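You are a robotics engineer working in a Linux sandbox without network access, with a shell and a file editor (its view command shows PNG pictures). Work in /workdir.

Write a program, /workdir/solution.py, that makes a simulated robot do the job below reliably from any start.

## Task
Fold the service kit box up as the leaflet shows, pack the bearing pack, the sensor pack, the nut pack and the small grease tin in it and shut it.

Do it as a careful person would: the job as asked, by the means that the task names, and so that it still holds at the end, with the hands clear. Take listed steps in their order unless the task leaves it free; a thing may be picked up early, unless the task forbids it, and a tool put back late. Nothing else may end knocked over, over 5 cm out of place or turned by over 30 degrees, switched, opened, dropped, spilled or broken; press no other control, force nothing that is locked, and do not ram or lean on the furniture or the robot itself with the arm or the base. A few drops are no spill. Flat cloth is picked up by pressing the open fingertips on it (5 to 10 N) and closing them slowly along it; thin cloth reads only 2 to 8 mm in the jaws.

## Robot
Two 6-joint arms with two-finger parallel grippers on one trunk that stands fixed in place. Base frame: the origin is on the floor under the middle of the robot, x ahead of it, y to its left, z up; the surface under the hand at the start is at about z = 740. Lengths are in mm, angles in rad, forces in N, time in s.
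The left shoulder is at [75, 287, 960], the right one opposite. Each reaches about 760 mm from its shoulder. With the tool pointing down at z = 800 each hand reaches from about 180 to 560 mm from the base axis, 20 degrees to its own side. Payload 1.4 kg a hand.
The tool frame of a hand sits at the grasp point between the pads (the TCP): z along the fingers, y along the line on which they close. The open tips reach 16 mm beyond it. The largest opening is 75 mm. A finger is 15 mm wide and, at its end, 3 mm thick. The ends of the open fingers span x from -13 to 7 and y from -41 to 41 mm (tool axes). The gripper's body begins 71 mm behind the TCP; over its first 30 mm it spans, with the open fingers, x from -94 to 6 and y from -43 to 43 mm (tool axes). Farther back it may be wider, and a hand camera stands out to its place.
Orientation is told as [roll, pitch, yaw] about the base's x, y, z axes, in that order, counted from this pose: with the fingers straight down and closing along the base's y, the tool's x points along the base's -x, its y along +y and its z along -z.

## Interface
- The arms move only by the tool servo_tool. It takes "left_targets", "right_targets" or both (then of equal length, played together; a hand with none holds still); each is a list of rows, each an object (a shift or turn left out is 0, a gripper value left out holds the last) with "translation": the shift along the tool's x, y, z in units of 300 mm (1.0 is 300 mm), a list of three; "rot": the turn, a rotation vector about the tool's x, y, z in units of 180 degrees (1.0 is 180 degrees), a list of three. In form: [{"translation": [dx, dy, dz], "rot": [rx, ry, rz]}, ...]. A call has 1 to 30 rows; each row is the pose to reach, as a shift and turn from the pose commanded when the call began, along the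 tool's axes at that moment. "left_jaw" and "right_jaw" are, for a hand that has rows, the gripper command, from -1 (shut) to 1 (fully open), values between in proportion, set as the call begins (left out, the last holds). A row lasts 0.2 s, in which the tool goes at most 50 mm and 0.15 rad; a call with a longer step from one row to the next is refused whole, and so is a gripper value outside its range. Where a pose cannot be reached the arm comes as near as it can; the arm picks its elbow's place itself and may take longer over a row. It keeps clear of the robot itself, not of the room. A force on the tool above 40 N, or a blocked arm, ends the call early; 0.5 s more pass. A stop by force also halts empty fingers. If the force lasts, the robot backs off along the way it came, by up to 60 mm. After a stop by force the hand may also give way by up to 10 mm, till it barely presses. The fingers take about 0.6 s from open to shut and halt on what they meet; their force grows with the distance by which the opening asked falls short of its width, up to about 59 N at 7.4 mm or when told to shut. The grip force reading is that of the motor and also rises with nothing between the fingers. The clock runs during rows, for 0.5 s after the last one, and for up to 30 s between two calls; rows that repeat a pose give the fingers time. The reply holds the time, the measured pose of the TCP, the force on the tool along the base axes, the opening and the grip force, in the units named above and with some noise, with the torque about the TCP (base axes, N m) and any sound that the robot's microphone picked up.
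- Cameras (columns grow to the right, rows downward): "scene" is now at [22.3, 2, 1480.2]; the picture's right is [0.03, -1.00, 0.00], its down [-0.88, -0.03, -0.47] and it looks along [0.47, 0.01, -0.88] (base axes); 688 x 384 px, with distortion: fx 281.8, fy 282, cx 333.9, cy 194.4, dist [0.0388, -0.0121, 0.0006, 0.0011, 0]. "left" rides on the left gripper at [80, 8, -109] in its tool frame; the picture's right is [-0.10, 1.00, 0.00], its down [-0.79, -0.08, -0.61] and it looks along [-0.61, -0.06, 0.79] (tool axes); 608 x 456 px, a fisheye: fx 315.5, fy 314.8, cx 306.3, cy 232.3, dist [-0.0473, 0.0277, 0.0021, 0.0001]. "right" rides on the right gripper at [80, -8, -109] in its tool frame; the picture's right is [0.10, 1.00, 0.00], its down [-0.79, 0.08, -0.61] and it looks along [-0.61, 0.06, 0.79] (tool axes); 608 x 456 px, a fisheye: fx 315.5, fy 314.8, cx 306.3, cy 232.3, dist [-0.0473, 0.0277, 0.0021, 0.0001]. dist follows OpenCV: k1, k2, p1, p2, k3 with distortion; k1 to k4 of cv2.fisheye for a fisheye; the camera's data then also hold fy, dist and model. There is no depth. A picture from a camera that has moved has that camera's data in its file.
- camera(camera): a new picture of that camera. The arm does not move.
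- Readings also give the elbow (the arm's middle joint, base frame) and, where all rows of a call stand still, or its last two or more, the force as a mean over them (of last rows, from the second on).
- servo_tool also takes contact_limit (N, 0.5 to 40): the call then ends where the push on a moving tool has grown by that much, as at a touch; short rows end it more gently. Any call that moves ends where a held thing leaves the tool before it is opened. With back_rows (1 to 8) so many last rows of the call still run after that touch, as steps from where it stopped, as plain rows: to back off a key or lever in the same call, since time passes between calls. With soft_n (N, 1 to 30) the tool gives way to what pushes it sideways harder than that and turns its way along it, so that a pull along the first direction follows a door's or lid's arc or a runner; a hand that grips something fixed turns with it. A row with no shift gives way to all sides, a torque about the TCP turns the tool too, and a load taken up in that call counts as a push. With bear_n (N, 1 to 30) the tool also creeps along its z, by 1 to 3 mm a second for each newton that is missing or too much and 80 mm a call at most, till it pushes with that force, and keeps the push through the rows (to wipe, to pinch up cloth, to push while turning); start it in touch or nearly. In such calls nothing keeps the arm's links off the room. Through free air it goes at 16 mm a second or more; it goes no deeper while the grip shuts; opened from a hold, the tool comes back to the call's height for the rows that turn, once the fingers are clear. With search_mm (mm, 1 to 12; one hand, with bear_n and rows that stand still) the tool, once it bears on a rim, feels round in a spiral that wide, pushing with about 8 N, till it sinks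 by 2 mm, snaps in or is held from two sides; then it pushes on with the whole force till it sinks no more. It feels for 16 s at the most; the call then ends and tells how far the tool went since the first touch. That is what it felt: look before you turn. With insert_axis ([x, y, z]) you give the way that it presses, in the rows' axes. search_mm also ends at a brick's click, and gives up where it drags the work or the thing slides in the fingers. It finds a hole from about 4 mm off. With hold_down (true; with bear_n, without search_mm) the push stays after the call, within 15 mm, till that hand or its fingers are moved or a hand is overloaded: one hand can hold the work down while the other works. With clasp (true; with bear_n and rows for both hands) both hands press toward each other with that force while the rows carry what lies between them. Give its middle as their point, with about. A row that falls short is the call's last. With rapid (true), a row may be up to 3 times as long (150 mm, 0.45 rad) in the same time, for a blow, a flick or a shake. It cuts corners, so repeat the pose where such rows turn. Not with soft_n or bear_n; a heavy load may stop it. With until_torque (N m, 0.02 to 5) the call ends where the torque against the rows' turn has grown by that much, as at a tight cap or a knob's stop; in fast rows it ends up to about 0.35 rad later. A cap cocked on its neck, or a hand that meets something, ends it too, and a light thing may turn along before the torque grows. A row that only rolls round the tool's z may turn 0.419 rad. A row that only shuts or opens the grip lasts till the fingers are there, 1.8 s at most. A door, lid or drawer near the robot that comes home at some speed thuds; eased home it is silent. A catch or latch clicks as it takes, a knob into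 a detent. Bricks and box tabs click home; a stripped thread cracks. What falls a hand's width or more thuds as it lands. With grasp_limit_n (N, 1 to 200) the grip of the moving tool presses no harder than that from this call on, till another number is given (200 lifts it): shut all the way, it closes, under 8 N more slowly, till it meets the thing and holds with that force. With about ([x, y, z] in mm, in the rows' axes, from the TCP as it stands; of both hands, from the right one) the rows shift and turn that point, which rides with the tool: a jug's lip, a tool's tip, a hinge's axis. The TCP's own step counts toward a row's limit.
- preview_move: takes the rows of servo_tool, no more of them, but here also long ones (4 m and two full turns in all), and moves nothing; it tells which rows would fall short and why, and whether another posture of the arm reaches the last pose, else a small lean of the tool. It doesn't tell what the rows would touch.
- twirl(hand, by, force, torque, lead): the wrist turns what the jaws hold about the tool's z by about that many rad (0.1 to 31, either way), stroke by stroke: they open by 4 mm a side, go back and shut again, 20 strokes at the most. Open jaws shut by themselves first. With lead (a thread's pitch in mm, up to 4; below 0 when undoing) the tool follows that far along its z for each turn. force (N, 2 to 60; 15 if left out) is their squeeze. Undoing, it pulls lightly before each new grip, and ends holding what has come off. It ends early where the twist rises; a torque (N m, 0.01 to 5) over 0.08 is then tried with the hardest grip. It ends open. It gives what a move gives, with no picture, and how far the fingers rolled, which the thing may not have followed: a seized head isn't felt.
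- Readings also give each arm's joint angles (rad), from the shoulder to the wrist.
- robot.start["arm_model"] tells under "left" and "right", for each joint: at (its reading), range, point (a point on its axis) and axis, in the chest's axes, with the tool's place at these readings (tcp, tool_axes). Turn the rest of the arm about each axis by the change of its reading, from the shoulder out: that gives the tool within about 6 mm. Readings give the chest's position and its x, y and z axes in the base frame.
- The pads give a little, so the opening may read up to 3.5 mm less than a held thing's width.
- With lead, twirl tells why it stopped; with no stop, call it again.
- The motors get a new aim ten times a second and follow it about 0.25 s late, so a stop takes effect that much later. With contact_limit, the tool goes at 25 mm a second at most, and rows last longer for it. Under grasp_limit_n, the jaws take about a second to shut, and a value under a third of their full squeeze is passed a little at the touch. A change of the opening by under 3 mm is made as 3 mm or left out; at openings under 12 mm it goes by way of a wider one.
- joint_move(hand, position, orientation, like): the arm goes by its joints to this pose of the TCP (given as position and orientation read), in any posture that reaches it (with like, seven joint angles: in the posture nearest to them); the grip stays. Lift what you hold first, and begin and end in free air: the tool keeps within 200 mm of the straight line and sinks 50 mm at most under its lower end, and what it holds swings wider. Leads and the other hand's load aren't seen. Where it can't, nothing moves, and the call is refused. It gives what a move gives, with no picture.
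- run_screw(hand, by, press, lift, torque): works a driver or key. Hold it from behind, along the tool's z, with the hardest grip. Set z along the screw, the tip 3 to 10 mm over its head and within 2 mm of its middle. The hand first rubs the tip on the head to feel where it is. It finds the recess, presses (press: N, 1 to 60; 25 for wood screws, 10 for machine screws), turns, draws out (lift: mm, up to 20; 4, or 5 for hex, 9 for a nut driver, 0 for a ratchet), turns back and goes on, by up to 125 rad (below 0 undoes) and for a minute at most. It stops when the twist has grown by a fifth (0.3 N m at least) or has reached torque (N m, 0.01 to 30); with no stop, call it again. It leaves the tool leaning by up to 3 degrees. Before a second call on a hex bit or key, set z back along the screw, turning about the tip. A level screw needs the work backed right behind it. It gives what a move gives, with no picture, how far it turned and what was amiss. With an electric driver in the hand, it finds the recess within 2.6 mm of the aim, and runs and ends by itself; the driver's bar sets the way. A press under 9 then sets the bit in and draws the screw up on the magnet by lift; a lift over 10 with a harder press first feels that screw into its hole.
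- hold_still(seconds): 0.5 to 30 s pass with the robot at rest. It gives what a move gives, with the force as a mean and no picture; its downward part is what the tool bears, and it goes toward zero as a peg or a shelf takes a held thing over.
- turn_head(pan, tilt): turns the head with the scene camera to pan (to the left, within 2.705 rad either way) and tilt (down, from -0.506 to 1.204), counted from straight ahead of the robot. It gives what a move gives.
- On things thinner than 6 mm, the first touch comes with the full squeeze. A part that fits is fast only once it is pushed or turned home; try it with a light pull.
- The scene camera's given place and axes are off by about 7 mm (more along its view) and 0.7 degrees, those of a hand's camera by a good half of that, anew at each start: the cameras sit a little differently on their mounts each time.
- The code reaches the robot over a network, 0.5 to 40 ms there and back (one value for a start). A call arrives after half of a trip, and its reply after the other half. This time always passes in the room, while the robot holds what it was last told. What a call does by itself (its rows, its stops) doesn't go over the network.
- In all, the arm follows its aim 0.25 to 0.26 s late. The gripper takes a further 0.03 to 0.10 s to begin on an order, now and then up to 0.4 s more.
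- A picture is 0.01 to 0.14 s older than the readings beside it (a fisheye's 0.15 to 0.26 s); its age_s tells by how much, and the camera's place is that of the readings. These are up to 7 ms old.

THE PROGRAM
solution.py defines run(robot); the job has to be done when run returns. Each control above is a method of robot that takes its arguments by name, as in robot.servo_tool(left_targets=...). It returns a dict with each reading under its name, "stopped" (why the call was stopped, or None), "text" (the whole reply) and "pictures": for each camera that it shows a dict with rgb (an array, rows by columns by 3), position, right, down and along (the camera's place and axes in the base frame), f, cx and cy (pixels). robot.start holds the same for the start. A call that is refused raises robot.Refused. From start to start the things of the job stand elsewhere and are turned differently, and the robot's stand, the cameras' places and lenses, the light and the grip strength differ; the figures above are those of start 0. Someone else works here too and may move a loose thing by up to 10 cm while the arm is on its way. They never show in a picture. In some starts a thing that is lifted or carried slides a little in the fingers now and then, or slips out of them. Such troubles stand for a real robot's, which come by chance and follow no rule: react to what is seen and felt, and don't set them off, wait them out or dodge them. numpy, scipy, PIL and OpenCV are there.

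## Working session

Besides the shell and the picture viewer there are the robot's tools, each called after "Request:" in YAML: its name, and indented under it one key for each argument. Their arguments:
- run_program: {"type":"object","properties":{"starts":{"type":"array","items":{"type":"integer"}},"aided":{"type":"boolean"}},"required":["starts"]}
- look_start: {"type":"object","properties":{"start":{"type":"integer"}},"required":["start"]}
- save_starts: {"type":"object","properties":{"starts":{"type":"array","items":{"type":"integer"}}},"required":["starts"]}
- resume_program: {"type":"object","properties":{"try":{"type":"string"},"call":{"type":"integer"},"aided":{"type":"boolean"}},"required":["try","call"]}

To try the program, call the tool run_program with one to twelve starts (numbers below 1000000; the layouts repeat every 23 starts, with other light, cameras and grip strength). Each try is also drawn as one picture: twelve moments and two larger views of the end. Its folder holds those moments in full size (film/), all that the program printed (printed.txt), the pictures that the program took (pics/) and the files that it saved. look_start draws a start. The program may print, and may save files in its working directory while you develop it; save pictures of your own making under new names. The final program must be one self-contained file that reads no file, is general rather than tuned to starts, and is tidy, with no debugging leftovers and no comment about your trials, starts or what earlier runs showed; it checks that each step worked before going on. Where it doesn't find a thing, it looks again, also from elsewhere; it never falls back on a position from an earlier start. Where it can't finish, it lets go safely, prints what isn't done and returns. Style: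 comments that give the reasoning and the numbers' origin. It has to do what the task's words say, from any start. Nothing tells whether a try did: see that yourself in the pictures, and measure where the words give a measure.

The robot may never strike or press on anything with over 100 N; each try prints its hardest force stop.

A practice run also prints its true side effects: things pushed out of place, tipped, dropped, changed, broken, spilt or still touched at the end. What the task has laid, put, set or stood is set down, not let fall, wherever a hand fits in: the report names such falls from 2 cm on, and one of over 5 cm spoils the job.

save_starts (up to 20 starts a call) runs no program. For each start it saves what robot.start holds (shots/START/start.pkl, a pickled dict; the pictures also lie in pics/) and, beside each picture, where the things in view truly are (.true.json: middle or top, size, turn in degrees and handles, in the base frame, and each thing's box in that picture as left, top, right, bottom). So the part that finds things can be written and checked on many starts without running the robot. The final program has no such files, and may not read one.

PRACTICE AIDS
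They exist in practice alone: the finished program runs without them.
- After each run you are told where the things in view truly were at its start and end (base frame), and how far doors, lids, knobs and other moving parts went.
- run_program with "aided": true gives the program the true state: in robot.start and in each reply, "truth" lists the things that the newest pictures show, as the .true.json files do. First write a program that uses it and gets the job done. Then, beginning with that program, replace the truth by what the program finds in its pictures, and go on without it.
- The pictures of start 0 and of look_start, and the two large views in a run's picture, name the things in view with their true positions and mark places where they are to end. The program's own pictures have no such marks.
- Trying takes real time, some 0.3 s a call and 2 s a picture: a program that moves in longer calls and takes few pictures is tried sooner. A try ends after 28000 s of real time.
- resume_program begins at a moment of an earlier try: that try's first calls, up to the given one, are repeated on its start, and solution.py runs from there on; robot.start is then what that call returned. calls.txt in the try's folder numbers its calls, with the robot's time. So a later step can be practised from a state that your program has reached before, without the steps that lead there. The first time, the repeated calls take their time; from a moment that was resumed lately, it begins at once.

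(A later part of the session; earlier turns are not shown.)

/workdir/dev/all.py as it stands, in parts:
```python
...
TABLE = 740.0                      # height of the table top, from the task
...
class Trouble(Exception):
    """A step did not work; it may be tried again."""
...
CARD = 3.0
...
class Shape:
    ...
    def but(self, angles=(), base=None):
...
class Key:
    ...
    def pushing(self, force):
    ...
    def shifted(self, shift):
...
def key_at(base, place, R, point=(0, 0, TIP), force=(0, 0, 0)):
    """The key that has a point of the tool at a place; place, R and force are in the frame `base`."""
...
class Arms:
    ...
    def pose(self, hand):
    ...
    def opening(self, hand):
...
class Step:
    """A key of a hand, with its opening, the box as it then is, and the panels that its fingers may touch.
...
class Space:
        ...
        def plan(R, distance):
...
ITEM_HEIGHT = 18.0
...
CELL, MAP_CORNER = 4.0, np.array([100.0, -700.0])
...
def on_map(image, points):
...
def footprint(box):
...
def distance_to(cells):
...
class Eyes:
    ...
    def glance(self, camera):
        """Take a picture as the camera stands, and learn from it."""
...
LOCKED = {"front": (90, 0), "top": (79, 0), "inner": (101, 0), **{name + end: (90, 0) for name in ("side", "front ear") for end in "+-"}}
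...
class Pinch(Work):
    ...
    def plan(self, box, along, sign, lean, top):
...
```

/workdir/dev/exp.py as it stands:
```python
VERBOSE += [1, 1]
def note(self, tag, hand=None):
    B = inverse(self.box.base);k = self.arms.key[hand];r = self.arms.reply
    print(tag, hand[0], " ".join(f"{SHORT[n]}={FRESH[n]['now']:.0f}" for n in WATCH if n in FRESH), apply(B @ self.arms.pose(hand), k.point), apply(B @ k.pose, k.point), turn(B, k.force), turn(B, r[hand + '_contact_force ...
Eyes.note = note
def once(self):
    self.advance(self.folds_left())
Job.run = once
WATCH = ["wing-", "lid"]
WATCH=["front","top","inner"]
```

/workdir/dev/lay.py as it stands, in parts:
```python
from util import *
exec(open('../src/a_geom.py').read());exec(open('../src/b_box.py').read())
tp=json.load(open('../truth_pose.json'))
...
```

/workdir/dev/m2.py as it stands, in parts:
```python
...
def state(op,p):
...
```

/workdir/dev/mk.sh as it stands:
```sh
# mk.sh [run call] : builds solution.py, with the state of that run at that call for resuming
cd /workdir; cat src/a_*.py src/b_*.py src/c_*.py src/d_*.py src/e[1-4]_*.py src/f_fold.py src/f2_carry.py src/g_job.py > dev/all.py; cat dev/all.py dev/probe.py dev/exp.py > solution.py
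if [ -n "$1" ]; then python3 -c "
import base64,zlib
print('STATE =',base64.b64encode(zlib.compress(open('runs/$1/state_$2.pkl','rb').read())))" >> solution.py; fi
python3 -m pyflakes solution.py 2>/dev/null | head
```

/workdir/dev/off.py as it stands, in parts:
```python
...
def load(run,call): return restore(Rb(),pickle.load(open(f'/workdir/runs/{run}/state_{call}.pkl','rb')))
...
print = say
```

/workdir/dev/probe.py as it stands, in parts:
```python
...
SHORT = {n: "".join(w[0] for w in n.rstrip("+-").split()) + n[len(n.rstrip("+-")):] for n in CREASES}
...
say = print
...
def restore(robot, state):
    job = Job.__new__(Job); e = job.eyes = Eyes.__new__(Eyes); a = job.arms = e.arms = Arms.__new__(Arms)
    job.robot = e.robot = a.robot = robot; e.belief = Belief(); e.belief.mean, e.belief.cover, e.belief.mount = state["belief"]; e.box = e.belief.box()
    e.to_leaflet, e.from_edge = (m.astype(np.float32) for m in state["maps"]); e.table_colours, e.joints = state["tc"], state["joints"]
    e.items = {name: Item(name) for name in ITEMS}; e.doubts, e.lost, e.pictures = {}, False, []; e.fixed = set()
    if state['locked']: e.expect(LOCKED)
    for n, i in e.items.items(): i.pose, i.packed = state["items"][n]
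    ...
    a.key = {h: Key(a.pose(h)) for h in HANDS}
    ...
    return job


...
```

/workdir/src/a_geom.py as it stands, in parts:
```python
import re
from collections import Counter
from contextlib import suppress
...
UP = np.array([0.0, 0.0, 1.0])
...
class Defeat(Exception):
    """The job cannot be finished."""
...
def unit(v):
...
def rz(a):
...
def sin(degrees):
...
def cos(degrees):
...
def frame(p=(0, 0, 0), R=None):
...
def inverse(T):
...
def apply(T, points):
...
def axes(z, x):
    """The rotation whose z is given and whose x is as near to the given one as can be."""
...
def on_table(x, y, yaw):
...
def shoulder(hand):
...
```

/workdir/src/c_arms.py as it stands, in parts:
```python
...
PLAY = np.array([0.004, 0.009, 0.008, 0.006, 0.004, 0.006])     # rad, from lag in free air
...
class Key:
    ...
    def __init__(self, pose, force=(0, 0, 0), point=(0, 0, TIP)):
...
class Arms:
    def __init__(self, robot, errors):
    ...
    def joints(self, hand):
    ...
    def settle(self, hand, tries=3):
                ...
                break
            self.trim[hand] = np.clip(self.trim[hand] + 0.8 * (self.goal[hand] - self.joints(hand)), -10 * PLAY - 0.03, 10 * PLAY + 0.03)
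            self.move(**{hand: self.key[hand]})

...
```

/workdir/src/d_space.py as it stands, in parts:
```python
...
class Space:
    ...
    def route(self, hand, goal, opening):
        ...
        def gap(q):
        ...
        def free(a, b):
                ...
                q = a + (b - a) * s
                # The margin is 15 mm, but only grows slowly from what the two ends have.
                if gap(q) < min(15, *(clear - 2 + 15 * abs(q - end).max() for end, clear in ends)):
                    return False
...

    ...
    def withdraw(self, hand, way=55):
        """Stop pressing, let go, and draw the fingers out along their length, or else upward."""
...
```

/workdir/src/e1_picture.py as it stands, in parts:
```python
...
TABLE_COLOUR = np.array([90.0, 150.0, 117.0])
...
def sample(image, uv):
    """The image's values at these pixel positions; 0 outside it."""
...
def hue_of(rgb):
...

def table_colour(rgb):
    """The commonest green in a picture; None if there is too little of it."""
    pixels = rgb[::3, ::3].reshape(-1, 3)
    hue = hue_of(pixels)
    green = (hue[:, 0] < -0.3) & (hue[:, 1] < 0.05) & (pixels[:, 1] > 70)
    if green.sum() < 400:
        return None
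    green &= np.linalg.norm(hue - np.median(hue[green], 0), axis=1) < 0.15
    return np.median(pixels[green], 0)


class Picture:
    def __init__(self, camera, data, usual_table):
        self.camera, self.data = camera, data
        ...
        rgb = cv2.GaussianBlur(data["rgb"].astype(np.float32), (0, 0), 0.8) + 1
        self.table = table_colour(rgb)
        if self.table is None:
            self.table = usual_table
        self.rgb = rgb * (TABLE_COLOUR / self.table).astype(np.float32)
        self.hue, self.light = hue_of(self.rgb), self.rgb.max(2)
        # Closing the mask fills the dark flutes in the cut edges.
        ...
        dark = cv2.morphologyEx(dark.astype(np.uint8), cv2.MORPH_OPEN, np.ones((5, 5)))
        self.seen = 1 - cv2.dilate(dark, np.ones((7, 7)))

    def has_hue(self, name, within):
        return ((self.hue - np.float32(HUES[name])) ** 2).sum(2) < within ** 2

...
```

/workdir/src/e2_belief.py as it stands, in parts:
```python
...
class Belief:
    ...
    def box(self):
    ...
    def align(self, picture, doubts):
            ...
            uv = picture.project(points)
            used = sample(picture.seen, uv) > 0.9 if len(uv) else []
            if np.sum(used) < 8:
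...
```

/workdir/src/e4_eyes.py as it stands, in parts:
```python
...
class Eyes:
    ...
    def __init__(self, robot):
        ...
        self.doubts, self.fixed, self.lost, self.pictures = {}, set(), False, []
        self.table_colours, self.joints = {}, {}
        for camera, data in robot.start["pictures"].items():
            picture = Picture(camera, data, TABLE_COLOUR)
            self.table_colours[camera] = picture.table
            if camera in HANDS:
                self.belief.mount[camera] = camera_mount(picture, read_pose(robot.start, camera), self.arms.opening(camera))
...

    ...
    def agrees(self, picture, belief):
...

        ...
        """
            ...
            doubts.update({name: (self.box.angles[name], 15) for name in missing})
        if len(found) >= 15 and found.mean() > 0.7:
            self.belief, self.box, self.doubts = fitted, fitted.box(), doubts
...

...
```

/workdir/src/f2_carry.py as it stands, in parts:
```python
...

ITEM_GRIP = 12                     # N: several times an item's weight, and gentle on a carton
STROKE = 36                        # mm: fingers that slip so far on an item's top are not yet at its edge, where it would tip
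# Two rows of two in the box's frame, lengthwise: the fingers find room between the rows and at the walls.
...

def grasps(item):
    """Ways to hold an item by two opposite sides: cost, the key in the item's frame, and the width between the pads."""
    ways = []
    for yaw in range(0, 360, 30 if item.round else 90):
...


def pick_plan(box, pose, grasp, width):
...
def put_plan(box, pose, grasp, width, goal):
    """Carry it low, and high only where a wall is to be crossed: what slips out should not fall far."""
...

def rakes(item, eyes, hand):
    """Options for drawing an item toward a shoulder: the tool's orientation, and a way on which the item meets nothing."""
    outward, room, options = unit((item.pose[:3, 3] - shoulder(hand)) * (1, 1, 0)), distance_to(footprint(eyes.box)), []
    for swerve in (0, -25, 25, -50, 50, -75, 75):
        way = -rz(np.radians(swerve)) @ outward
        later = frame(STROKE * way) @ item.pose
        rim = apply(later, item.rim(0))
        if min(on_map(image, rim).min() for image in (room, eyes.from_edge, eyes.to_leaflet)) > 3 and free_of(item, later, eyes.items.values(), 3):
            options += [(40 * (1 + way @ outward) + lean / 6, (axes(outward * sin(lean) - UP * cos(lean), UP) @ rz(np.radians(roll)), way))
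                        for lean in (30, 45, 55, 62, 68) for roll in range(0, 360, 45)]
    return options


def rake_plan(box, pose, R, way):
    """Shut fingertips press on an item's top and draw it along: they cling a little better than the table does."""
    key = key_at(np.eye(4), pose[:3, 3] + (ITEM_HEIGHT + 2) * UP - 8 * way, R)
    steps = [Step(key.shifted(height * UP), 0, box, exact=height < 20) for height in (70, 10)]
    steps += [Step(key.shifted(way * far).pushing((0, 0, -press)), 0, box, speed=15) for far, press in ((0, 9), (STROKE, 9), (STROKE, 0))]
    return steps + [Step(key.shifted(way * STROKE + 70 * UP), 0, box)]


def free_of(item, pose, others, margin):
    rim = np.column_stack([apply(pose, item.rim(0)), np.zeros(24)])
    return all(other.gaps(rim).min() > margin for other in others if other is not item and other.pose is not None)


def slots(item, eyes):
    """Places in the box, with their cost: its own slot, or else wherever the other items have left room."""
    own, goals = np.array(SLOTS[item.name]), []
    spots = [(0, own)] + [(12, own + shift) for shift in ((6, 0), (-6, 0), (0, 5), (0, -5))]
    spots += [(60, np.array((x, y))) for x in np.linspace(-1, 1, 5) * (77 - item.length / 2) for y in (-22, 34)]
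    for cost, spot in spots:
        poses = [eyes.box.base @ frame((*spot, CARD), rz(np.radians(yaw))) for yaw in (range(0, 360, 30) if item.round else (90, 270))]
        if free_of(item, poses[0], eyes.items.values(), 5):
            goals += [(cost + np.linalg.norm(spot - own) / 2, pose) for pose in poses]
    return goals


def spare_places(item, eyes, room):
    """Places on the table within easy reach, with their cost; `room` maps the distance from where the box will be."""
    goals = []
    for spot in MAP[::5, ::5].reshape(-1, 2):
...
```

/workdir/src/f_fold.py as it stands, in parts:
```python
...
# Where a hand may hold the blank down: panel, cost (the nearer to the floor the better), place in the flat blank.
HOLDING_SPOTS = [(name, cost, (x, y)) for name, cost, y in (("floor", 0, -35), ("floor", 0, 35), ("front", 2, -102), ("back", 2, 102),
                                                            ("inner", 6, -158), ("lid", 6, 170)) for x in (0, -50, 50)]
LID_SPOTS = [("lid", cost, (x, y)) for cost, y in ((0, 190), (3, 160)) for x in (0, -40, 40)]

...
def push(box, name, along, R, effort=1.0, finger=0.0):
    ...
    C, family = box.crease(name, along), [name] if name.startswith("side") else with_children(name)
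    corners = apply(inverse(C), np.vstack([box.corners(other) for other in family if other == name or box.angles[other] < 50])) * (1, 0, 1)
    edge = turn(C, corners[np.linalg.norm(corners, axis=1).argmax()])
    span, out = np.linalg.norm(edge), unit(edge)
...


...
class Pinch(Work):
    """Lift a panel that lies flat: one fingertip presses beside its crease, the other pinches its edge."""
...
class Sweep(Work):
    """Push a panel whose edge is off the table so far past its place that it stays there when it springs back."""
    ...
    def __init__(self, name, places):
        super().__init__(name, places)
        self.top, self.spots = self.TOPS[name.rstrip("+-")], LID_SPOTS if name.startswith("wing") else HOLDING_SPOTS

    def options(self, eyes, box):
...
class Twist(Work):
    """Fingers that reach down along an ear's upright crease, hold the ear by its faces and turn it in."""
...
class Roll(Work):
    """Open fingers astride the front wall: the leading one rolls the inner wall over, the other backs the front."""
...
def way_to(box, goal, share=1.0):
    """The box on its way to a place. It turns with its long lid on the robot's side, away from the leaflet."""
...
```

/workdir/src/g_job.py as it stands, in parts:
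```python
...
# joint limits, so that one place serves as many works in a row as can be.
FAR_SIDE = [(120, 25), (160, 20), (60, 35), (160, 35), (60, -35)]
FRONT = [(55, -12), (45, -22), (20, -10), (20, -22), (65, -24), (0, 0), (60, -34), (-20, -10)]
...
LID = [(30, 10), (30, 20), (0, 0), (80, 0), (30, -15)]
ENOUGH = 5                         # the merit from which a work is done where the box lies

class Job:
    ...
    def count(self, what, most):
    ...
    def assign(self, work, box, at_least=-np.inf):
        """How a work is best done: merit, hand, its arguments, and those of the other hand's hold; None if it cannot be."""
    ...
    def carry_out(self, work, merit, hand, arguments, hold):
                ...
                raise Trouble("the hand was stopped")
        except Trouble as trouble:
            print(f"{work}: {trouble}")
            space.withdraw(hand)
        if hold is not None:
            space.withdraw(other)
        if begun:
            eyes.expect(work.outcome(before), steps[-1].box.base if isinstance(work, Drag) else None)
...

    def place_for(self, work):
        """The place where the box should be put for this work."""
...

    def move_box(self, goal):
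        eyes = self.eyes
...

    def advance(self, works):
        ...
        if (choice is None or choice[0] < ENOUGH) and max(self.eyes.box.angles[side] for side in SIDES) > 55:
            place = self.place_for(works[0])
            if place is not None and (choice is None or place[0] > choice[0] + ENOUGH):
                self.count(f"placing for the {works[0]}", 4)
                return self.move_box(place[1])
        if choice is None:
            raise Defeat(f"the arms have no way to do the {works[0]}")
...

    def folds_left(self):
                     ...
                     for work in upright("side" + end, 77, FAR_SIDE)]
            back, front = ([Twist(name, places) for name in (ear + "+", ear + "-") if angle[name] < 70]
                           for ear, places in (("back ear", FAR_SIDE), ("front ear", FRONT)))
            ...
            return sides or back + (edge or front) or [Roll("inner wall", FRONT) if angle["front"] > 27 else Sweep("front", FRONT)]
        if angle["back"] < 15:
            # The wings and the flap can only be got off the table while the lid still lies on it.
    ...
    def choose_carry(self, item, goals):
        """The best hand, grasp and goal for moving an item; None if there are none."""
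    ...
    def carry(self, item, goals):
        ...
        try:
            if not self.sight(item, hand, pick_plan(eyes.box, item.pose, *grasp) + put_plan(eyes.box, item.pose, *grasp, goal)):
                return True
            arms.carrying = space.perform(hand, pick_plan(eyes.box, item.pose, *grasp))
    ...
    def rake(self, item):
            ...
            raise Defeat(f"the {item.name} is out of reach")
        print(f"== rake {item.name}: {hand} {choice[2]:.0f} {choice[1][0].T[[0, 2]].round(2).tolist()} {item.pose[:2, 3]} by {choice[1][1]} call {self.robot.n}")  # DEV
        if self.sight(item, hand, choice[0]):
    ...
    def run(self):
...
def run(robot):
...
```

View /workdir/pics/m.png

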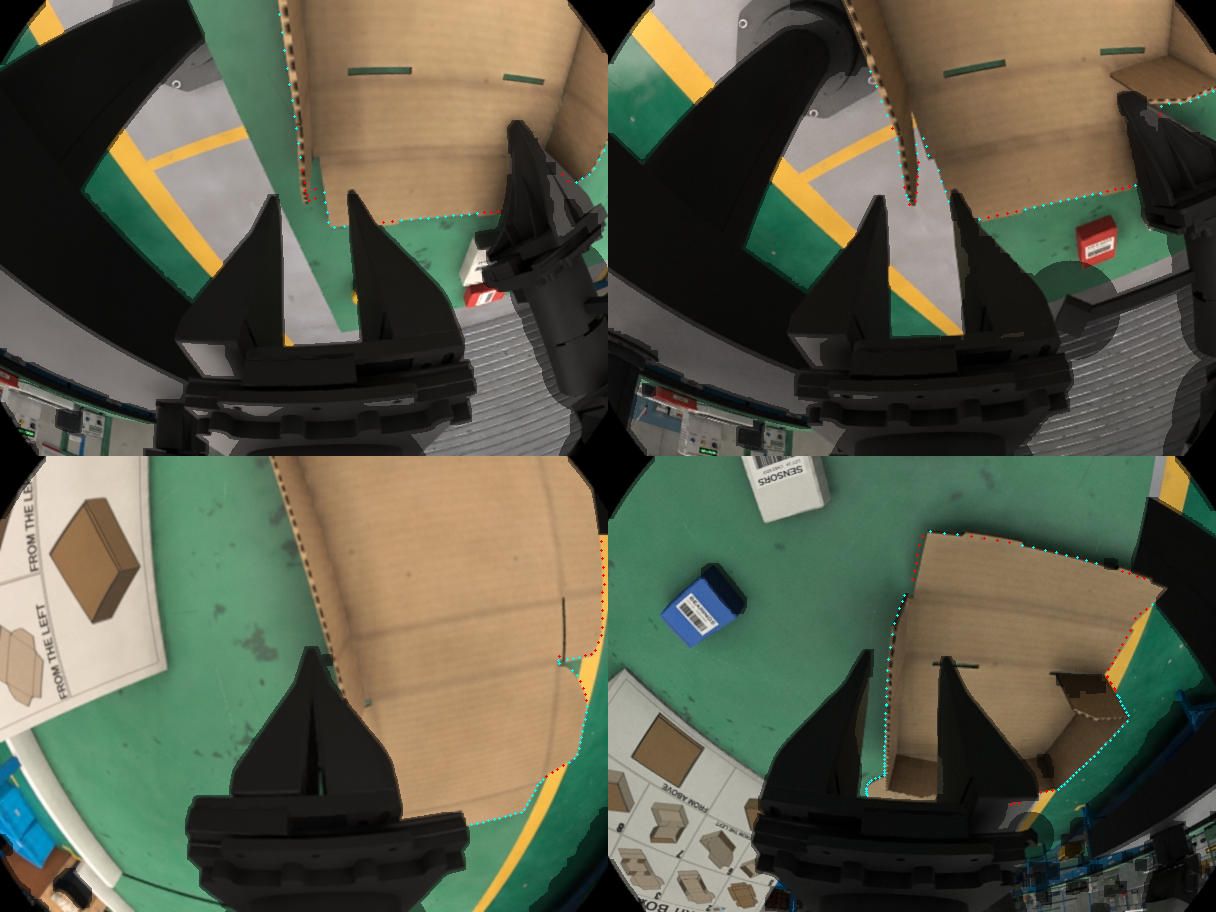

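```bash
cd /workdir && cp -r src keep/src_076 && python3 - <<'E'
import re
def sub(f,a,b,n=1):
    s=open(f).read();assert s.count(a)>=1,(f,a);assert n!=1 or s.count(a)==1,(f,a,s.count(a));open(f,'w').write(s.replace(a,b))
# 1 settle
sub('src/c_arms.py','''            self.trim[hand] = np.clip(self.trim[hand] + 0.8 * (self.goal[hand] - self.joints(hand)), -10 * PLAY - 0.03, 10 * PLAY + 0.03)
''','''            # What the play can take of it is undone when the joint turns back; the rest stays.
            offset = self.play[hand] + 0.8 * (self.goal[hand] - self.joints(hand))
            self.play[hand] = np.clip(offset, -PLAY, PLAY)
            self.trim[hand] = np.clip(self.trim[hand] + offset - self.play[hand], -10 * PLAY - 0.03, 10 * PLAY + 0.03)
''')
# 2 front sweep
sub('src/f_fold.py','''HOLDING_SPOTS = [(name, cost, (x, y)) for name, cost, y in (("floor", 0, -35), ("floor", 0, 35), ("front", 2, -102), ("back", 2, 102),
                                                            ("inner", 6, -158), ("lid", 6, 170)) for x in (0, -50, 50)]
''','''FLOOR_SPOTS = [("floor", 0, (x, y)) for y in (-35, 35) for x in (0, -50, 50)]
HOLDING_SPOTS = FLOOR_SPOTS + [(name, cost, (x, y)) for name, cost, y in (("front", 2, -102), ("back", 2, 102), ("inner", 6, -158), ("lid", 6, 170))
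                               for x in (0, -50, 50)]
''')
sub('src/f_fold.py','''        self.top, self.spots = self.TOPS[name.rstrip("+-")], LID_SPOTS if name.startswith("wing") else HOLDING_SPOTS
''','''        # Held beyond the floor, the box would fold at the crease opposite the wall.
        kind = name.rstrip("+-")
        self.top, self.spots = self.TOPS[kind], {"side": HOLDING_SPOTS, "wing": LID_SPOTS}.get(kind, FLOOR_SPOTS)
''')
sub('src/f_fold.py','''    corners = apply(inverse(C), np.vstack([box.corners(other) for other in family if other == name or box.angles[other] < 50])) * (1, 0, 1)
''','''    ahead = [other for other in family if other in (name, "inner") or box.angles[other] < 50]
    corners = apply(inverse(C), np.vstack([box.corners(other) for other in ahead])) * (1, 0, 1)
''')
# 6 colours
sub('src/e1_picture.py','''def table_colour(rgb):
    """The commonest green in a picture; None if there is too little of it."""
    pixels = rgb[::3, ::3].reshape(-1, 3)
    hue = hue_of(pixels)
    green = (hue[:, 0] < -0.3) & (hue[:, 1] < 0.05) & (pixels[:, 1] > 70)
    if green.sum() < 400:
        return None
    green &= np.linalg.norm(hue - np.median(hue[green], 0), axis=1) < 0.15
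    return np.median(pixels[green], 0)
''','''def table_colour(rgb, earlier):
    """The table's colour in a picture, given those in the camera's earlier ones. The floor is of a deeper green."""
    usual, pixels = np.median(earlier or [TABLE_COLOUR], 0), rgb[::3, ::3].reshape(-1, 3)
    colour = usual
    for within in (0.13 if len(earlier) > 2 else 0.2, 0.13):
        green = (np.linalg.norm(hue_of(pixels) - hue_of(colour), axis=1) < within) & (pixels[:, 1] > 70)
        if green.sum() < 400:
            return usual
        colour = np.median(pixels[green], 0)
    return colour
''')
sub('src/e1_picture.py','''    def __init__(self, camera, data, usual_table):''','''    def __init__(self, camera, data, table_colours):''')
sub('src/e1_picture.py','''        self.table = table_colour(rgb)
        if self.table is None:
            self.table = usual_table
        self.rgb = rgb * (TABLE_COLOUR / self.table).astype(np.float32)
''','''        table_colours.append(table_colour(rgb, table_colours))
        self.rgb = rgb * (TABLE_COLOUR / table_colours[-1]).astype(np.float32)
''')
sub('src/e1_picture.py','''        self.seen = 1 - cv2.dilate(dark, np.ones((7, 7)))
''','''        self.seen = 1 - cv2.dilate(dark, np.ones((7, 7)))
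        # The yellow lines on the floor are warmer than card: its outline does not show against them.
        self.yellow = cv2.dilate(((self.hue[..., 0] > 0) & (self.hue[..., 1] < -0.6) & (self.light > 120)).astype(np.uint8), np.ones((7, 7)))
''')
sub('src/e2_belief.py','''used = sample(picture.seen, uv) > 0.9 if''','''used = sample(picture.seen > picture.yellow, uv) > 0.9 if''')
sub('src/e4_eyes.py','''        self.table_colours, self.joints = {}, {}
        for camera, data in robot.start["pictures"].items():
            picture = Picture(camera, data, TABLE_COLOUR)
            self.table_colours[camera] = picture.table
''','''        self.table_colours, self.joints = defaultdict(list), {}
        for camera, data in robot.start["pictures"].items():
            picture = Picture(camera, data, self.table_colours[camera])
''')
sub('src/e4_eyes.py','''        self.table_colours[camera] = picture.table
''','')
sub('src/e4_eyes.py','found.mean() > 0.7:','found.mean() > 0.65:')
sub('src/a_geom.py','from collections import Counter','from collections import Counter, defaultdict')
sub('dev/probe.py','''e.table_colours, e.joints = state["tc"], state["joints"]''','''e.table_colours, e.joints = {k: v if isinstance(v, list) else [v] for k, v in state["tc"].items()}, state["joints"]''')
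# 7 withdraw, route
sub('src/g_job.py','''            space.withdraw(other)
        if begun''','''            space.withdraw(other, 80)          # from the floor to well above the walls
        if begun''')
sub('src/d_space.py','''                # The margin is 15 mm, but only grows slowly from what the two ends have.
                if gap(q) < min(15, *(clear - 2 + 15 * abs(q - end).max() for end, clear in ends)):''','''                # The margin is 15 mm, but grows from what the two ends have: quickly, if such a way is to be found.
                if gap(q) < min(15, *(clear - 2 + (60 if attempt < 60 else 15) * abs(q - end).max() for end, clear in ends)):''')
E
sed -n 1,30p src/a_geom.py; sed -n '1,/^def outline/p' src/e2_belief.py; sed -n 1,24p src/e3_things.py
cp dev/exp_once.py dev/exp.py; echo 'WATCH=["front","top","inner","back"]' >> dev/exp.py; sh dev/mk.sh 076_start9 272
```

```text
import re
from collections import Counter, defaultdict
from contextlib import suppress
from functools import partial

import cv2
import numpy as np
from scipy.spatial.transform import Rotation

HANDS = ("left", "right")
OTHER = {"left": "right", "right": "left"}
TABLE = 740.0                      # height of the table top, from the task
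UP = np.array([0.0, 0.0, 1.0])


class Trouble(Exception):
    """A step did not work; it may be tried again."""


class Defeat(Exception):
    """The job cannot be finished."""


# ---------------------------------------------------------------- frames
# Poses are 4 x 4 matrices; lengths are in mm, and angles in the job's steps are in degrees.

def unit(v):
    v = np.asarray(v, float)
    return v / np.linalg.norm(v)



# ---------------------------------------------------------------- what the pictures tell of the box and the arms
# One Kalman filter holds the errors of both arms and of the head's camera, the box's place and its creases'
# angles. Its measurements are the places where the box's outline shows against something that is not card.

ERRORS = {"left": slice(0, 24), "right": slice(24, 48), "scene": slice(48, 54)}
PLACE, ANGLES = slice(54, 57), slice(57, 71)
# An arm's errors: joint offsets and sag in hundredths of a rad (per N m), then nudges of its stand and of its tool.
ARM_MEAN = np.concatenate([np.zeros(6), (0, 0.1, 0.1, 1.2, 1.2, 0), np.zeros(12)])
ARM_SPREAD = np.array([1.5, 2.5, 2.5, 5, 3, 5, 0, 0.15, 0.3, 0.6, 0.6, 0.5, 9, 6, 4, 2.5, 2.5, 2.5, 1, 1, 1, 1.5, 1.5, 1.5])
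SCENE_SPREAD = np.array([7, 7, 11, 2.5, 2.5, 2.5])
FAMILIES = np.array([among(with_children(name)) for name in CREASES]).T


def rim_points():
    """Points every 7 mm along all panels' rims: the panel's number, the point and the outward direction."""
    rows = []
    for i, panel in enumerate(PANELS.values()):
        for a, b, normal in zip(panel.outline, np.roll(panel.outline, -1, 0), panel.normals):
            count = int(np.linalg.norm(b - a) / 7)
            rows += [(i, *(a + (b - a) * (k + 0.5) / count), CARD / 2, *normal, 0) for k in range(count)]
    rows = np.array(rows)
    return rows[:, 0].astype(int), rows[:, 1:4], rows[:, 4:]


RIM_PANEL, RIM_POINT, RIM_OUTWARD = rim_points()
RIM_CUT = ((RIM_POINT + RIM_OUTWARD)[:, :2] @ NORMALS - OFFSETS).max(2).min(0) > 0          # not a crease


def placed_rims(box):
    """Where the rims' points are, with their outward directions and their panels' normals."""
    frames = np.array([box.frames[name] for name in PANELS])[RIM_PANEL]
    points, outward = (np.einsum("nij,nj->ni", frames[:, :3, :3], v) for v in (RIM_POINT, RIM_OUTWARD))
    return points + frames[:, :3, 3], outward, frames[:, :3, 2]


def dots(a, b):
    return (a * b).sum(-1, keepdims=True)


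def units(vectors):
    return vectors / (np.linalg.norm(vectors, axis=-1, keepdims=True) + 1e-12)


def outline(box, picture, doubts):


# ---------------------------------------------------------------- the other things

# Width and length, measured in pictures; then the colour channel that stands out, and how far the hue may be off.
ITEMS = {"bearing pack": (40, 66, 2, 0.3), "sensor pack": (36, 70, 2, 0.17), "nut pack": (40, 56, 0, 0.4),
         "small grease tin": (43, 43, 0, 0.45)}
ITEM_HEIGHT = 18.0
LEAFLET_HEIGHT = 290.0

# A map of all that the arms can reach, in cells of 4 mm.
CELL, MAP_CORNER = 4.0, np.array([100.0, -700.0])
MAP = np.stack(np.mgrid[:225, :400], -1) * CELL + MAP_CORNER


def from_above(picture, image, height=0.0):
    return sample(image, picture.project(np.dstack([MAP, np.full(MAP.shape[:2], TABLE + height)])))


def on_map(image, points):
    cells = ((np.asarray(points)[..., :2] - MAP_CORNER) / CELL).clip(0, np.array(MAP.shape[:2]) - 1.01)
    return sample(image, cells[..., ::-1])
```

Request:
resume_program:
  try: "076_start9"
  call: 272
  aided: true

```text
start 9: the program ran to its end; ended at 787 s after 38 calls; force stops 0; side effects: none; picture: runs/078_start9/film.png
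truly, at the start (base frame, mm): service kit box middle [445.0, 126.0, 741.0], turned 10.0 degrees; bearing pack middle [375.0, -242.0, 749.0], turned 27.0 degrees; service kit box inside top [444.0, 128.0, 743.0], turned 10.0 degrees; sensor pack middle [473.0, -209.0, 749.0], turned -4.0 degrees; nut pack middle [573.0, -173.0, 749.0], turned 33.0 degrees; small grease tin middle [635.0, -318.0, 749.0], turned -124.0 degrees; service kit box left side middle [329.0, 107.0, 741.0], turned to 0.0 degrees (shut 90.0, open 0.0); service kit box left back ear middle [312.0, 207.0, 741.0], turned to 0.0 degrees (shut 90.0, open 0.0); service kit box left front ear middle [346.0, 6.0, 741.0], turned to -0.0 degrees (shut 90.0, open 0.0); service kit box back wall middle [428.0, 227.0, 741.0], turned to -0.0 degrees (shut 90.0, open 0.0); service kit box front wall middle [462.0, 26.0, 741.0], turned to -0.0 degrees (shut 90.0, open 0.0); service kit box wall top middle [466.0, -3.0, 741.0], turned to -0.0 degrees (shut 90.0, open 0.0); service kit box left lid wing middle [306.0, 308.0, 741.0], turned to 0.0 degrees (shut 90.0, open 0.0); service kit box inner wall middle [471.0, -31.0, 741.0], turned to -0.0 degrees (shut 90.0, open 0.0); service kit box lid middle [412.0, 323.0, 741.0], turned to 0.0 degrees (shut 90.0, open 0.0); service kit box right side middle [560.0, 146.0, 741.0], turned to 0.0 degrees (shut 90.0, open 0.0)
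truly, at the end (base frame, mm): service kit box middle [402.0, 23.0, 742.0], turned -11.0 degrees; bearing pack middle [375.0, -242.0, 749.0], turned 27.0 degrees; service kit box inside top [403.0, 25.0, 743.0], turned -11.0 degrees; sensor pack middle [494.0, -242.0, 749.0], turned -1.0 degrees; nut pack middle [573.0, -173.0, 749.0], turned 33.0 degrees; small grease tin middle [635.0, -318.0, 749.0], turned -124.0 degrees; service kit box left back ear middle [352.0, 108.0, 769.0], turned to 87.0 degrees (shut 90.0, open 0.0); service kit box inner wall middle [380.0, -96.0, 810.0], turned to 21.9 degrees (shut 90.0, open 0.0); service kit box back wall middle [421.0, 124.0, 742.0], turned to 0.0 degrees (shut 90.0, open 0.0); service kit box wall top middle [382.0, -87.0, 783.0], turned to 1.4 degrees (shut 90.0, open 0.0); service kit box left side middle [311.0, 40.0, 767.0], turned to 85.9 degrees (shut 90.0, open 0.0); service kit box right back ear middle [483.0, 84.0, 772.0], turned to 86.3 degrees (shut 90.0, open 0.0); service kit box front wall middle [385.0, -69.0, 761.0], turned to 49.5 degrees (shut 90.0, open 0.0); service kit box right front ear middle [455.0, -64.0, 772.0], turned to 84.6 degrees (shut 90.0, open 0.0); service kit box left front ear middle [326.0, -38.0, 769.0], turned to 89.0 degrees (shut 90.0, open 0.0); service kit box lid middle [439.0, 219.0, 742.0], turned to -0.0 degrees (shut 90.0, open 0.0)
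truly, parts that move: service kit box left side turns from 90 (shut) to 0 (open) degrees: 0 at the start, 0 to 86 on the way, 85.9 at the end; service kit box left back ear turns from 90 (shut) to 0 (open) degrees: 0 at the start, 0 to 87 on the way, 87 at the end; service kit box left front ear turns from 90 (shut) to 0 (open) degrees: -0 at the start, -0 to 89.3 on the way, 89 at the end; service kit box back wall turns from 90 (shut) to 0 (open) degrees: -0 at the start, -0 to -0 on the way, 0 at the end; service kit box front wall turns from 90 (shut) to 0 (open) degrees: -0 at the start, -0 to 87.5 on the way, 49.5 at the end; service kit box wall top turns from 90 (shut) to 0 (open) degrees: -0 at the start, -0 to 12.2 on the way, 1.4 at the end; service kit box left lid wing turns from 90 (shut) to 0 (open) degrees: 0 at the start, 0 to 0 on the way, 0 at the end; service kit box inner wall turns from 90 (shut) to 0 (open) degrees: -0 at the start, -0 to 41.5 on the way, 21.9 at the end
DONE
end call 310 786s real 66s cpu 4s
```

```bash
cd /workdir && grep -v "^step . l" runs/078_start9/log.txt | cut -c1-150
```

```text
-- advance call 272 727s real 0s box [403.4  22.6 -10.3]
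== sweep of the front: right 38 [0, [0.1, 0.2, -1.0]] (0, 35) call 272
step 0 r f=-0 t=0 i=20 b=0 [  -4.1 -212.9   53.4] [  -2.9 -213.8   55.3] [0. 0. 0.] [-0.8 -0.7  0.1] 0.0
step 1 r f=-0 t=0 i=20 b=0 [  -3.6 -203.1    5.2] [   1.5 -201.6    7. ] [0. 0. 0.] [-0.9  0.1  1.1] 0.0
exact r f=-0 t=0 i=20 b=0 [   1.7 -201.7    6.2] [   1.5 -201.6    7. ] [0. 0. 0.] [-0.3  0.6 -0.2] 0.0
step 2 r f=-0 t=0 i=20 b=0 [   1.3 -184.8    6.4] [   1.5 -184.6    7. ] [0. 0. 0.] [-0.4 -0.5  0.5] 0.0
step 3 r f=-0 t=0 i=20 b=0 [   1.  -183.4    6.5] [   1.5 -184.6    7. ] [ 0.   4.1 -0.7] [-1.1 -6.   1.2] 0.0
steer 2.2+0.0 lag -5.4 give 3.8 r f=7 t=6 i=31 b=0 [   1.2 -172.7   31.7] [   1.5 -177.    27.7] [-0.   3.4  0.9] [-0.4 -2.2 -1.2] 0.0
steer 2.2-1.0 lag -1.6 give 5.2 r f=15 t=9 i=36 b=0 [   1.1 -159.9   50.7] [   1.5 -162.7   50.9] [-0.   2.6 -0.5] [-0.8 -2.5 -1. ] 0.0
steer 2.2-1.2 lag 1.6 give 6.3 r f=28 t=10 i=37 b=0 [   0.8 -143.8   67.9] [   1.5 -143.    69.6] [-0.   1.8 -0.9] [-0.  -2.1 -0.1] 0.0
steer 2.4-1.0 lag 4.7 give 6.8 r f=38 t=12 i=42 b=0 [   0.5 -123.7   77.8] [   1.  -119.1   78.9] [ 0.   1.6 -0.2] [-0.5 -2.6  1.2] 0.0
steer 2.9-0.6 lag -1.5 give 6.6 r f=65 t=10 i=37 b=0 [  1.6 -93.5  81.5] [  0.3 -94.6  77.4] [-0.   2.3  0.2] [-1.9 -2.9  2.5] 0.0
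steer 3.1-0.7 lag -4.3 give 5.7 r f=87 t=7 i=30 b=0 [  2.7 -70.2  78.5] [  0.  -75.1  75.4] [ 0.   2.4 -0.4] [ 0.3 -2.2  2. ] 0.0
steer 3.1-1.2 lag -4.5 give 5.7 r f=87 t=6 i=30 b=0 [  2.8 -70.   78.6] [  0.  -75.1  75.4] [ 0.   1.9 -0.3] [-1.5 -2.5  1.9] 0.0
steer 3.1-1.8 lag -4.3 give 5.7 r f=88 t=6 i=30 b=0 [  2.7 -70.3  78.6] [  0.  -75.1  75.4] [ 0.   1.3 -0.2] [-0.1 -1.   1.9] 0.0
steer 3.1-2.3 lag -3.8 give 5.7 r f=88 t=6 i=30 b=0 [  3.1 -70.7  78.6] [  0.  -75.1  75.4] [ 0.   0.8 -0.1] [-0.  -1.4  1.2] 0.0
step 10 r f=72 t=3 i=24 b=0 [  0.8 -97.6  75.3] [  0.3 -94.6  77.4] [0. 0. 0.] [ 0.8  0.8 -0.7] 0.0
step 11 r f=58 t=2 i=23 b=0 [   1.2 -120.3   78. ] [   1.  -119.1   78.9] [0. 0. 0.] [-0.5  0.2 -0.3] 0.0
step 12 r f=50 t=1 i=22 b=0 [   3.5 -142.3   70.1] [   1.5 -143.    69.6] [0. 0. 0.] [0.4 0.2 0. ] 0.0
step 13 r f=50 t=1 i=22 b=0 [  -0.9 -155.8  124.8] [  -3.3 -156.4  122.8] [0. 0. 0.] [-1.5 -1.4 -1.2] 0.0
  #3 l 786s 70/70 d[-1.  -0.  -0.2] e[3 0 1] f=55?(50) i=20?(22)
  #4 r 786s 162/164 d[ 0.5  1.6 -0.5] e[3 -0 1] f=50(50) i=22(22)
```

```bash
cd /workdir && cat > dev/ed.py <<'E'
def sub(f,a,b):
    f='/workdir/src/'+f if '/' not in f else '/workdir/'+f
    s=open(f).read();assert s.count(a)==1,(f,a,s.count(a));open(f,'w').write(s.replace(a,b))
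def between(f,a,b,new):
    """Replace from the text a up to (not including) the text b."""
    f='/workdir/src/'+f;s=open(f).read();assert s.count(a)==1,(f,a,s.count(a));i=s.index(a);k=s.index(b,i+1) if b else len(s);open(f,'w').write(s[:i]+new+s[k:])
E
cd dev && python3 - <<'E'
from ed import *
sub('g_job.py','FAR_SIDE = [(120, 25), (160, 20), (60, 35), (160, 35), (60, -35)]','FAR_SIDE = [(70, 26), (120, 25), (60, 35), (160, 20), (0, 20), (160, 35)]')
sub('g_job.py','ENOUGH = 5  ','ELSEWHERE = [(y, yaw) for yaw in (0, 15, -15, 32, -32) for y in (0, 70, -50, 140)]\nENOUGH = 5  ')
between('g_job.py','    def place_for(self, work):','    def move_box','''    def place_for(self, work, merit):
        """A place where a work can be done with more than this merit; None if there is none."""
        eyes, best, tried = self.eyes, None, set()
        items, eyes.items = eyes.items, {}                 # those in the way will be moved
        # The arms are cramped nearer than x = 405: the box goes there only to keep off the leaflet.
        for places, nearest in product((work.places, ELSEWHERE), (405, 370, 335)):
            for y, yaw in places if merit < 2 * ENOUGH else ():
                x = next(x for x in range(nearest, 600, 5) if on_map(eyes.from_edge, [(x, y)])[0] > 100 or x > 590)
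                if merit < 2 * ENOUGH and (x, y, yaw) not in tried:
                    tried.add((x, y, yaw))
                    goal = on_table(x, y, np.radians(yaw))
                    gaps = [on_map(eyes.to_leaflet, np.argwhere(footprint(box)) * CELL + MAP_CORNER).min() for box in way_to(eyes.box, goal)]
                    choice = min(gaps) >= min(gaps[0] - 4, 5) and self.assign(work, eyes.box.but(base=goal), merit)
                    if choice:
                        merit, best = choice[0], goal
        eyes.items = items
        return best

''')
sub('g_job.py','''            place = self.place_for(works[0])
            if place is not None and (choice is None or place[0] > choice[0] + ENOUGH):
                self.count(f"placing for the {works[0]}", 4)
                return self.move_box(place[1])
''','''            place = self.place_for(works[0], choice[0] + ENOUGH if choice else -np.inf)
            if place is not None:
                self.count(f"placing for the {works[0]}", 4)
                return self.move_box(place)
''')
between('g_job.py','            back, front = ([Twist','        if angle["back"] < 15','''            def ear(name, places):
                return [Twist(name, places)] * int(angle[name] < 70)

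            # The inner wall's edge is got off the table before the front ears stand in the gripper's way.
            edge = [Pinch("top", FAR_SIDE)] * int(angle["front"] + angle["top"] + angle["inner"] < 15)
            ears = ear("back ear+", FAR_SIDE) + (edge or ear("front ear-", FAR_SIDE) + ear("front ear+", FRONT)) + ear("back ear-", FRONT)
            return sides or ears or [Roll("inner wall", FRONT) if angle["front"] > 27 else Sweep("front", FRONT)]
''')
sub('a_geom.py','from functools import partial\n','from functools import partial\nfrom itertools import product\n')

# slots
between('f2_carry.py','STROKE = 36','\n\ndef grasps','''# Two rows of two in the box's frame, each good for any item laid lengthwise: the fingers find room between the rows
# and at the walls. Each item has its own first choice, and they are packed in this order, the far ones first.
SLOTS = {"nut pack": (39, 34), "bearing pack": (-39, 34), "small grease tin": (39, -22), "sensor pack": (-39, -22)}
''')
between('f2_carry.py','def slots(item, eyes):','def spare_places','''def slots(item, eyes):
    """Places in the box, with their cost: the free slots, or else wherever the other items have left room."""
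    regular = [(cost + 6 * (name != item.name), np.add(slot, shift)) for name, slot in SLOTS.items()
               for cost, shift in ((0, (0, 0)), (12, (0, 5)), (12, (0, -5)))]
    anywhere = [(0, (x, y)) for x in np.linspace(-1, 1, 7) * (77 - item.length / 2) for y in (-28, -22, 6, 34, 38)]
    for spots in (regular, anywhere):
        goals = [(cost, eyes.box.base @ frame((*spot, CARD), rz(np.radians(yaw))))
                 for cost, spot in spots for yaw in (range(0, 360, 30) if item.round else (90, 270))]
        goals = [goal for goal in goals if free_of(item, goal[1], eyes.items.values(), 4)]
        if goals:
            return goals
    raise Defeat(f"the box has no room left for the {item.name}")


''')
# hook
between('f2_carry.py','def rakes(item, eyes, hand):','def free_of','''def rakes(item, eyes, hand):
    """Options for drawing an item toward a shoulder: the tool's orientation, a way on which the item meets nothing,
    the item's half length along it, and by how much the fingertips reach beyond its far edge."""
    outward, room, options = unit((item.pose[:3, 3] - shoulder(hand)) * (1, 1, 0)), distance_to(footprint(eyes.box)), []
    for swerve in (0, -25, 25, -50, 50, -75, 75):
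        way = -rz(np.radians(swerve)) @ outward
        slant = abs(way @ item.pose[:3, :2]) + 1e-6
        half = item.width / 2 if item.round else min(item.width / 2 / slant[0], item.length / 2 / slant[1])
        later = frame(30 * way) @ item.pose
        rim = apply(later, item.rim(0))
        if min(on_map(image, rim).min() for image in (room, eyes.from_edge, eyes.to_leaflet)) > 3 and free_of(item, later, eyes.items.values(), 3):
            options += [(40 * (1 + way @ outward) + lean / 6 + cost, (axes(outward * sin(lean) - UP * cos(lean), UP) @ rz(np.radians(roll)), way, half, over))
                        for lean in (15, 30, 45, 55, 62, 68) for roll in range(0, 360, 45) for cost, over in ((0, 15), (15, 8), (60, -6))]
    return options


def rake_plan(box, pose, R, way, half, over):
    """Shut fingers lie on an item's far edge and draw it along. Where they only reach its top, they have to press
    harder to cling. The stroke is such that they would still be 18 mm from its near edge, where it tips, if it stayed."""
    stroke, press = min(over + 2 * half - 18, 45), 3 if over > 0 else 9
    height = np.clip(ITEM_HEIGHT + 2 - over * R[2, 2] / (R[:, 2] @ way - 1e-3), 10, ITEM_HEIGHT + 2)
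    key = key_at(np.eye(4), pose[:3, 3] + height * UP - (half + over) * way, R)
    steps = [Step(key.shifted(z * UP), 0, box, exact=z < 20) for z in (70, 12)]
    # The table's friction is 0.6 of what presses on it.
    steps += [Step(key.shifted(way * far).pushing(down * (0.6 * pull * way - UP)), 0, box, ["table"], speed=15)
              for far, down, pull in ((0, press, 0), (stroke, press, 1), (stroke, press, 0), (stroke, 0, 0))]
    return steps + [Step(key.shifted(way * stroke + 70 * UP), 0, box)]


''')
sub('g_job.py',"""{item.pose[:2, 3]} by {choice[1][1]} call""","""{item.pose[:2, 3]} by {choice[1][1]} over {choice[1][3]} call""")
E
grep -n "def way_to" -A6 ../src/f_fold.py; ls ../runs/*/state_*.pkl | sed -E 's/.*runs\/([0-9]+)_start([0-9]+).*/\2 \1/' | sort -n | uniq | awk '{a[$1]=a[$1]" "$2} END{for(k in a) print k": "a[k]}' | sort -n | cut -c1-80
```

```text
311:def way_to(box, goal, share=1.0):
312-    """The box on its way to a place. It turns with its long lid on the robot's side, away from the leaflet."""
313-    start, end = (np.array([*T[:2, 3], (np.arctan2(T[1, 0], T[0, 0]) + np.pi / 2) % (2 * np.pi) - np.pi / 2]) for T in (box.base, goal))
314-    count = int(share * np.linalg.norm((end - start) * (1, 1, 200)) / 40) + 2
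315-    return [box.but(base=on_table(*place)) for place in np.linspace(start, start + share * (end - start), count)]
316-
317-
0:  063 064
1:  066 068 069 076
2:  076
3:  076
4:  068
5:  076
6:  076
7:  076
8:  068 076
9:  076 077 078
11:  076
12:  063 064 065 066 067 068 076
13:  068 073 074 075
15:  076
16:  076
20:  063 066 068 070 071 072
```

```bash
cd /workdir/dev && python3 - <<'E'
from ed import *
between('g_job.py','''        try:
            if not self.sight(item, hand, pick_plan''','''        except Trouble as trouble:
            print(f"{item.name}''','''        planned_for = eyes.box.base
        try:
            if not self.sight(item, hand, pick_plan(eyes.box, item.pose, *grasp) + put_plan(eyes.box, item.pose, *grasp, goal)):
                return True
            arms.carrying = space.perform(hand, pick_plan(eyes.box, item.pose, *grasp))
            eyes.note("grasp", hand)  # DEV
            if not arms.carrying or abs(arms.opening(hand) - grasp[1]) > 7 or not space.perform(hand, put_plan(eyes.box, item.pose, *grasp, goal)[:-LOWERING]):
                raise Trouble("it is not held")
            if goal[2, 3] > TABLE:
                eyes.glance(hand)
                goal = eyes.box.base @ inverse(planned_for) @ goal
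            if not space.perform(hand, put_plan(eyes.box, item.pose, *grasp, goal)[-LOWERING:]):
                raise Trouble("it is not set down")
            item.pose = goal
''')
sub('f2_carry.py','''ITEM_GRIP = 12 ''','''LOWERING = 5                       # so many of put_plan's steps come after the item is over its place
ITEM_GRIP = 12 ''')
E
cat > dry.py <<'E'
"""Plan-only run of the whole job from the first snapshot of a run: dry.py run..."""
import sys,glob,time,os
from off import *
import off
OUT={'Pinch':lambda w:{'inner' if w.name=='top' else w.name:20},'Twist':lambda w:{w.name:87},'Roll':lambda w:{k:v[0] for k,v in LOCKED.items()},
 'Sweep':lambda w:{'front':{'front':48,'inner':22},'back':{'back':36,'lid':6}}.get(w.name,{w.name:84 if 'side' in w.name else 91}),
 'Bend':lambda w:{'flap':68,'back':25},'Shut':lambda w:{'back':88,'lid':93,'flap':87},'Drag':lambda w:{}}
def dry(run):
    call=min(int(f.split('_')[-1][:-4]) for f in glob.glob(f'/workdir/runs/{run}/state_*.pkl'))
    j=load(run,call);e=j.eyes;out=[];t0=time.time();off.snapshot=lambda job:None;off.print=lambda *a:None
    def carry_out(work,merit,hand,arguments,hold):
        j.count(str(work),24 if isinstance(work,Drag) else 8);k=type(work).__name__
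        base=work.plan(e.box,*arguments)[-1].box.base if k=='Drag' else None
        e.box=e.box.but(OUT[k](work),base);j.locked|=k=='Roll'
        out.append(f'[{base[0,3]:.0f},{base[1,3]:.0f},{np.degrees(np.arctan2(base[1,0],base[0,0])):.0f}]' if k=='Drag' else f'{k[0].lower()}{SHORT.get(work.name,"")}{merit:.0f}')
    def carry(item,goals):
        c=j.choose_carry(item,goals)
        if c is None: return False
        j.count(item.name,10);item.pose=c[2];item.packed=c[2][2,3]>TABLE;out.append(item.name[:2].upper()+'!'*int(item.packed));return True
    def sight(item,hand,steps): return True
    def perform(hand,steps): j.moved=steps[3].key.pose[:3,3]-steps[2].key.pose[:3,3]
    def follow(item,hand): item.pose=frame(j.moved*.8)@item.pose;out.append(f'rake-{item.name[:2]}{np.linalg.norm(j.moved):.0f}')
    j.carry_out,j.carry,j.sight,j.space.perform,j.follow,j.clear_view=carry_out,carry,sight,perform,follow,lambda:None
    try: j.run()
    except Defeat as d: out.append(f'DEFEAT {d}')
    return f'{run} {time.time()-t0:.0f}s: '+' '.join(out)
if __name__=='__main__':
    from multiprocessing import Pool
    with Pool(2) as pool:
        for r in pool.imap(dry,sys.argv[1:]): say(r,flush=True)
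E
cd .. && echo 'STOP_AT = "."' > dev/exp.py && sh dev/mk.sh && cd dev && export OMP_NUM_THREADS=1 OPENBLAS_NUM_THREADS=1 && (python3 dry.py 076_start{1,2,3,5,6,7,8,9,11,12,15,16} 068_start{4,13,20} 064_start0 > dry.txt 2>&1 &) ; sleep 1
```

```text
(no output)
```

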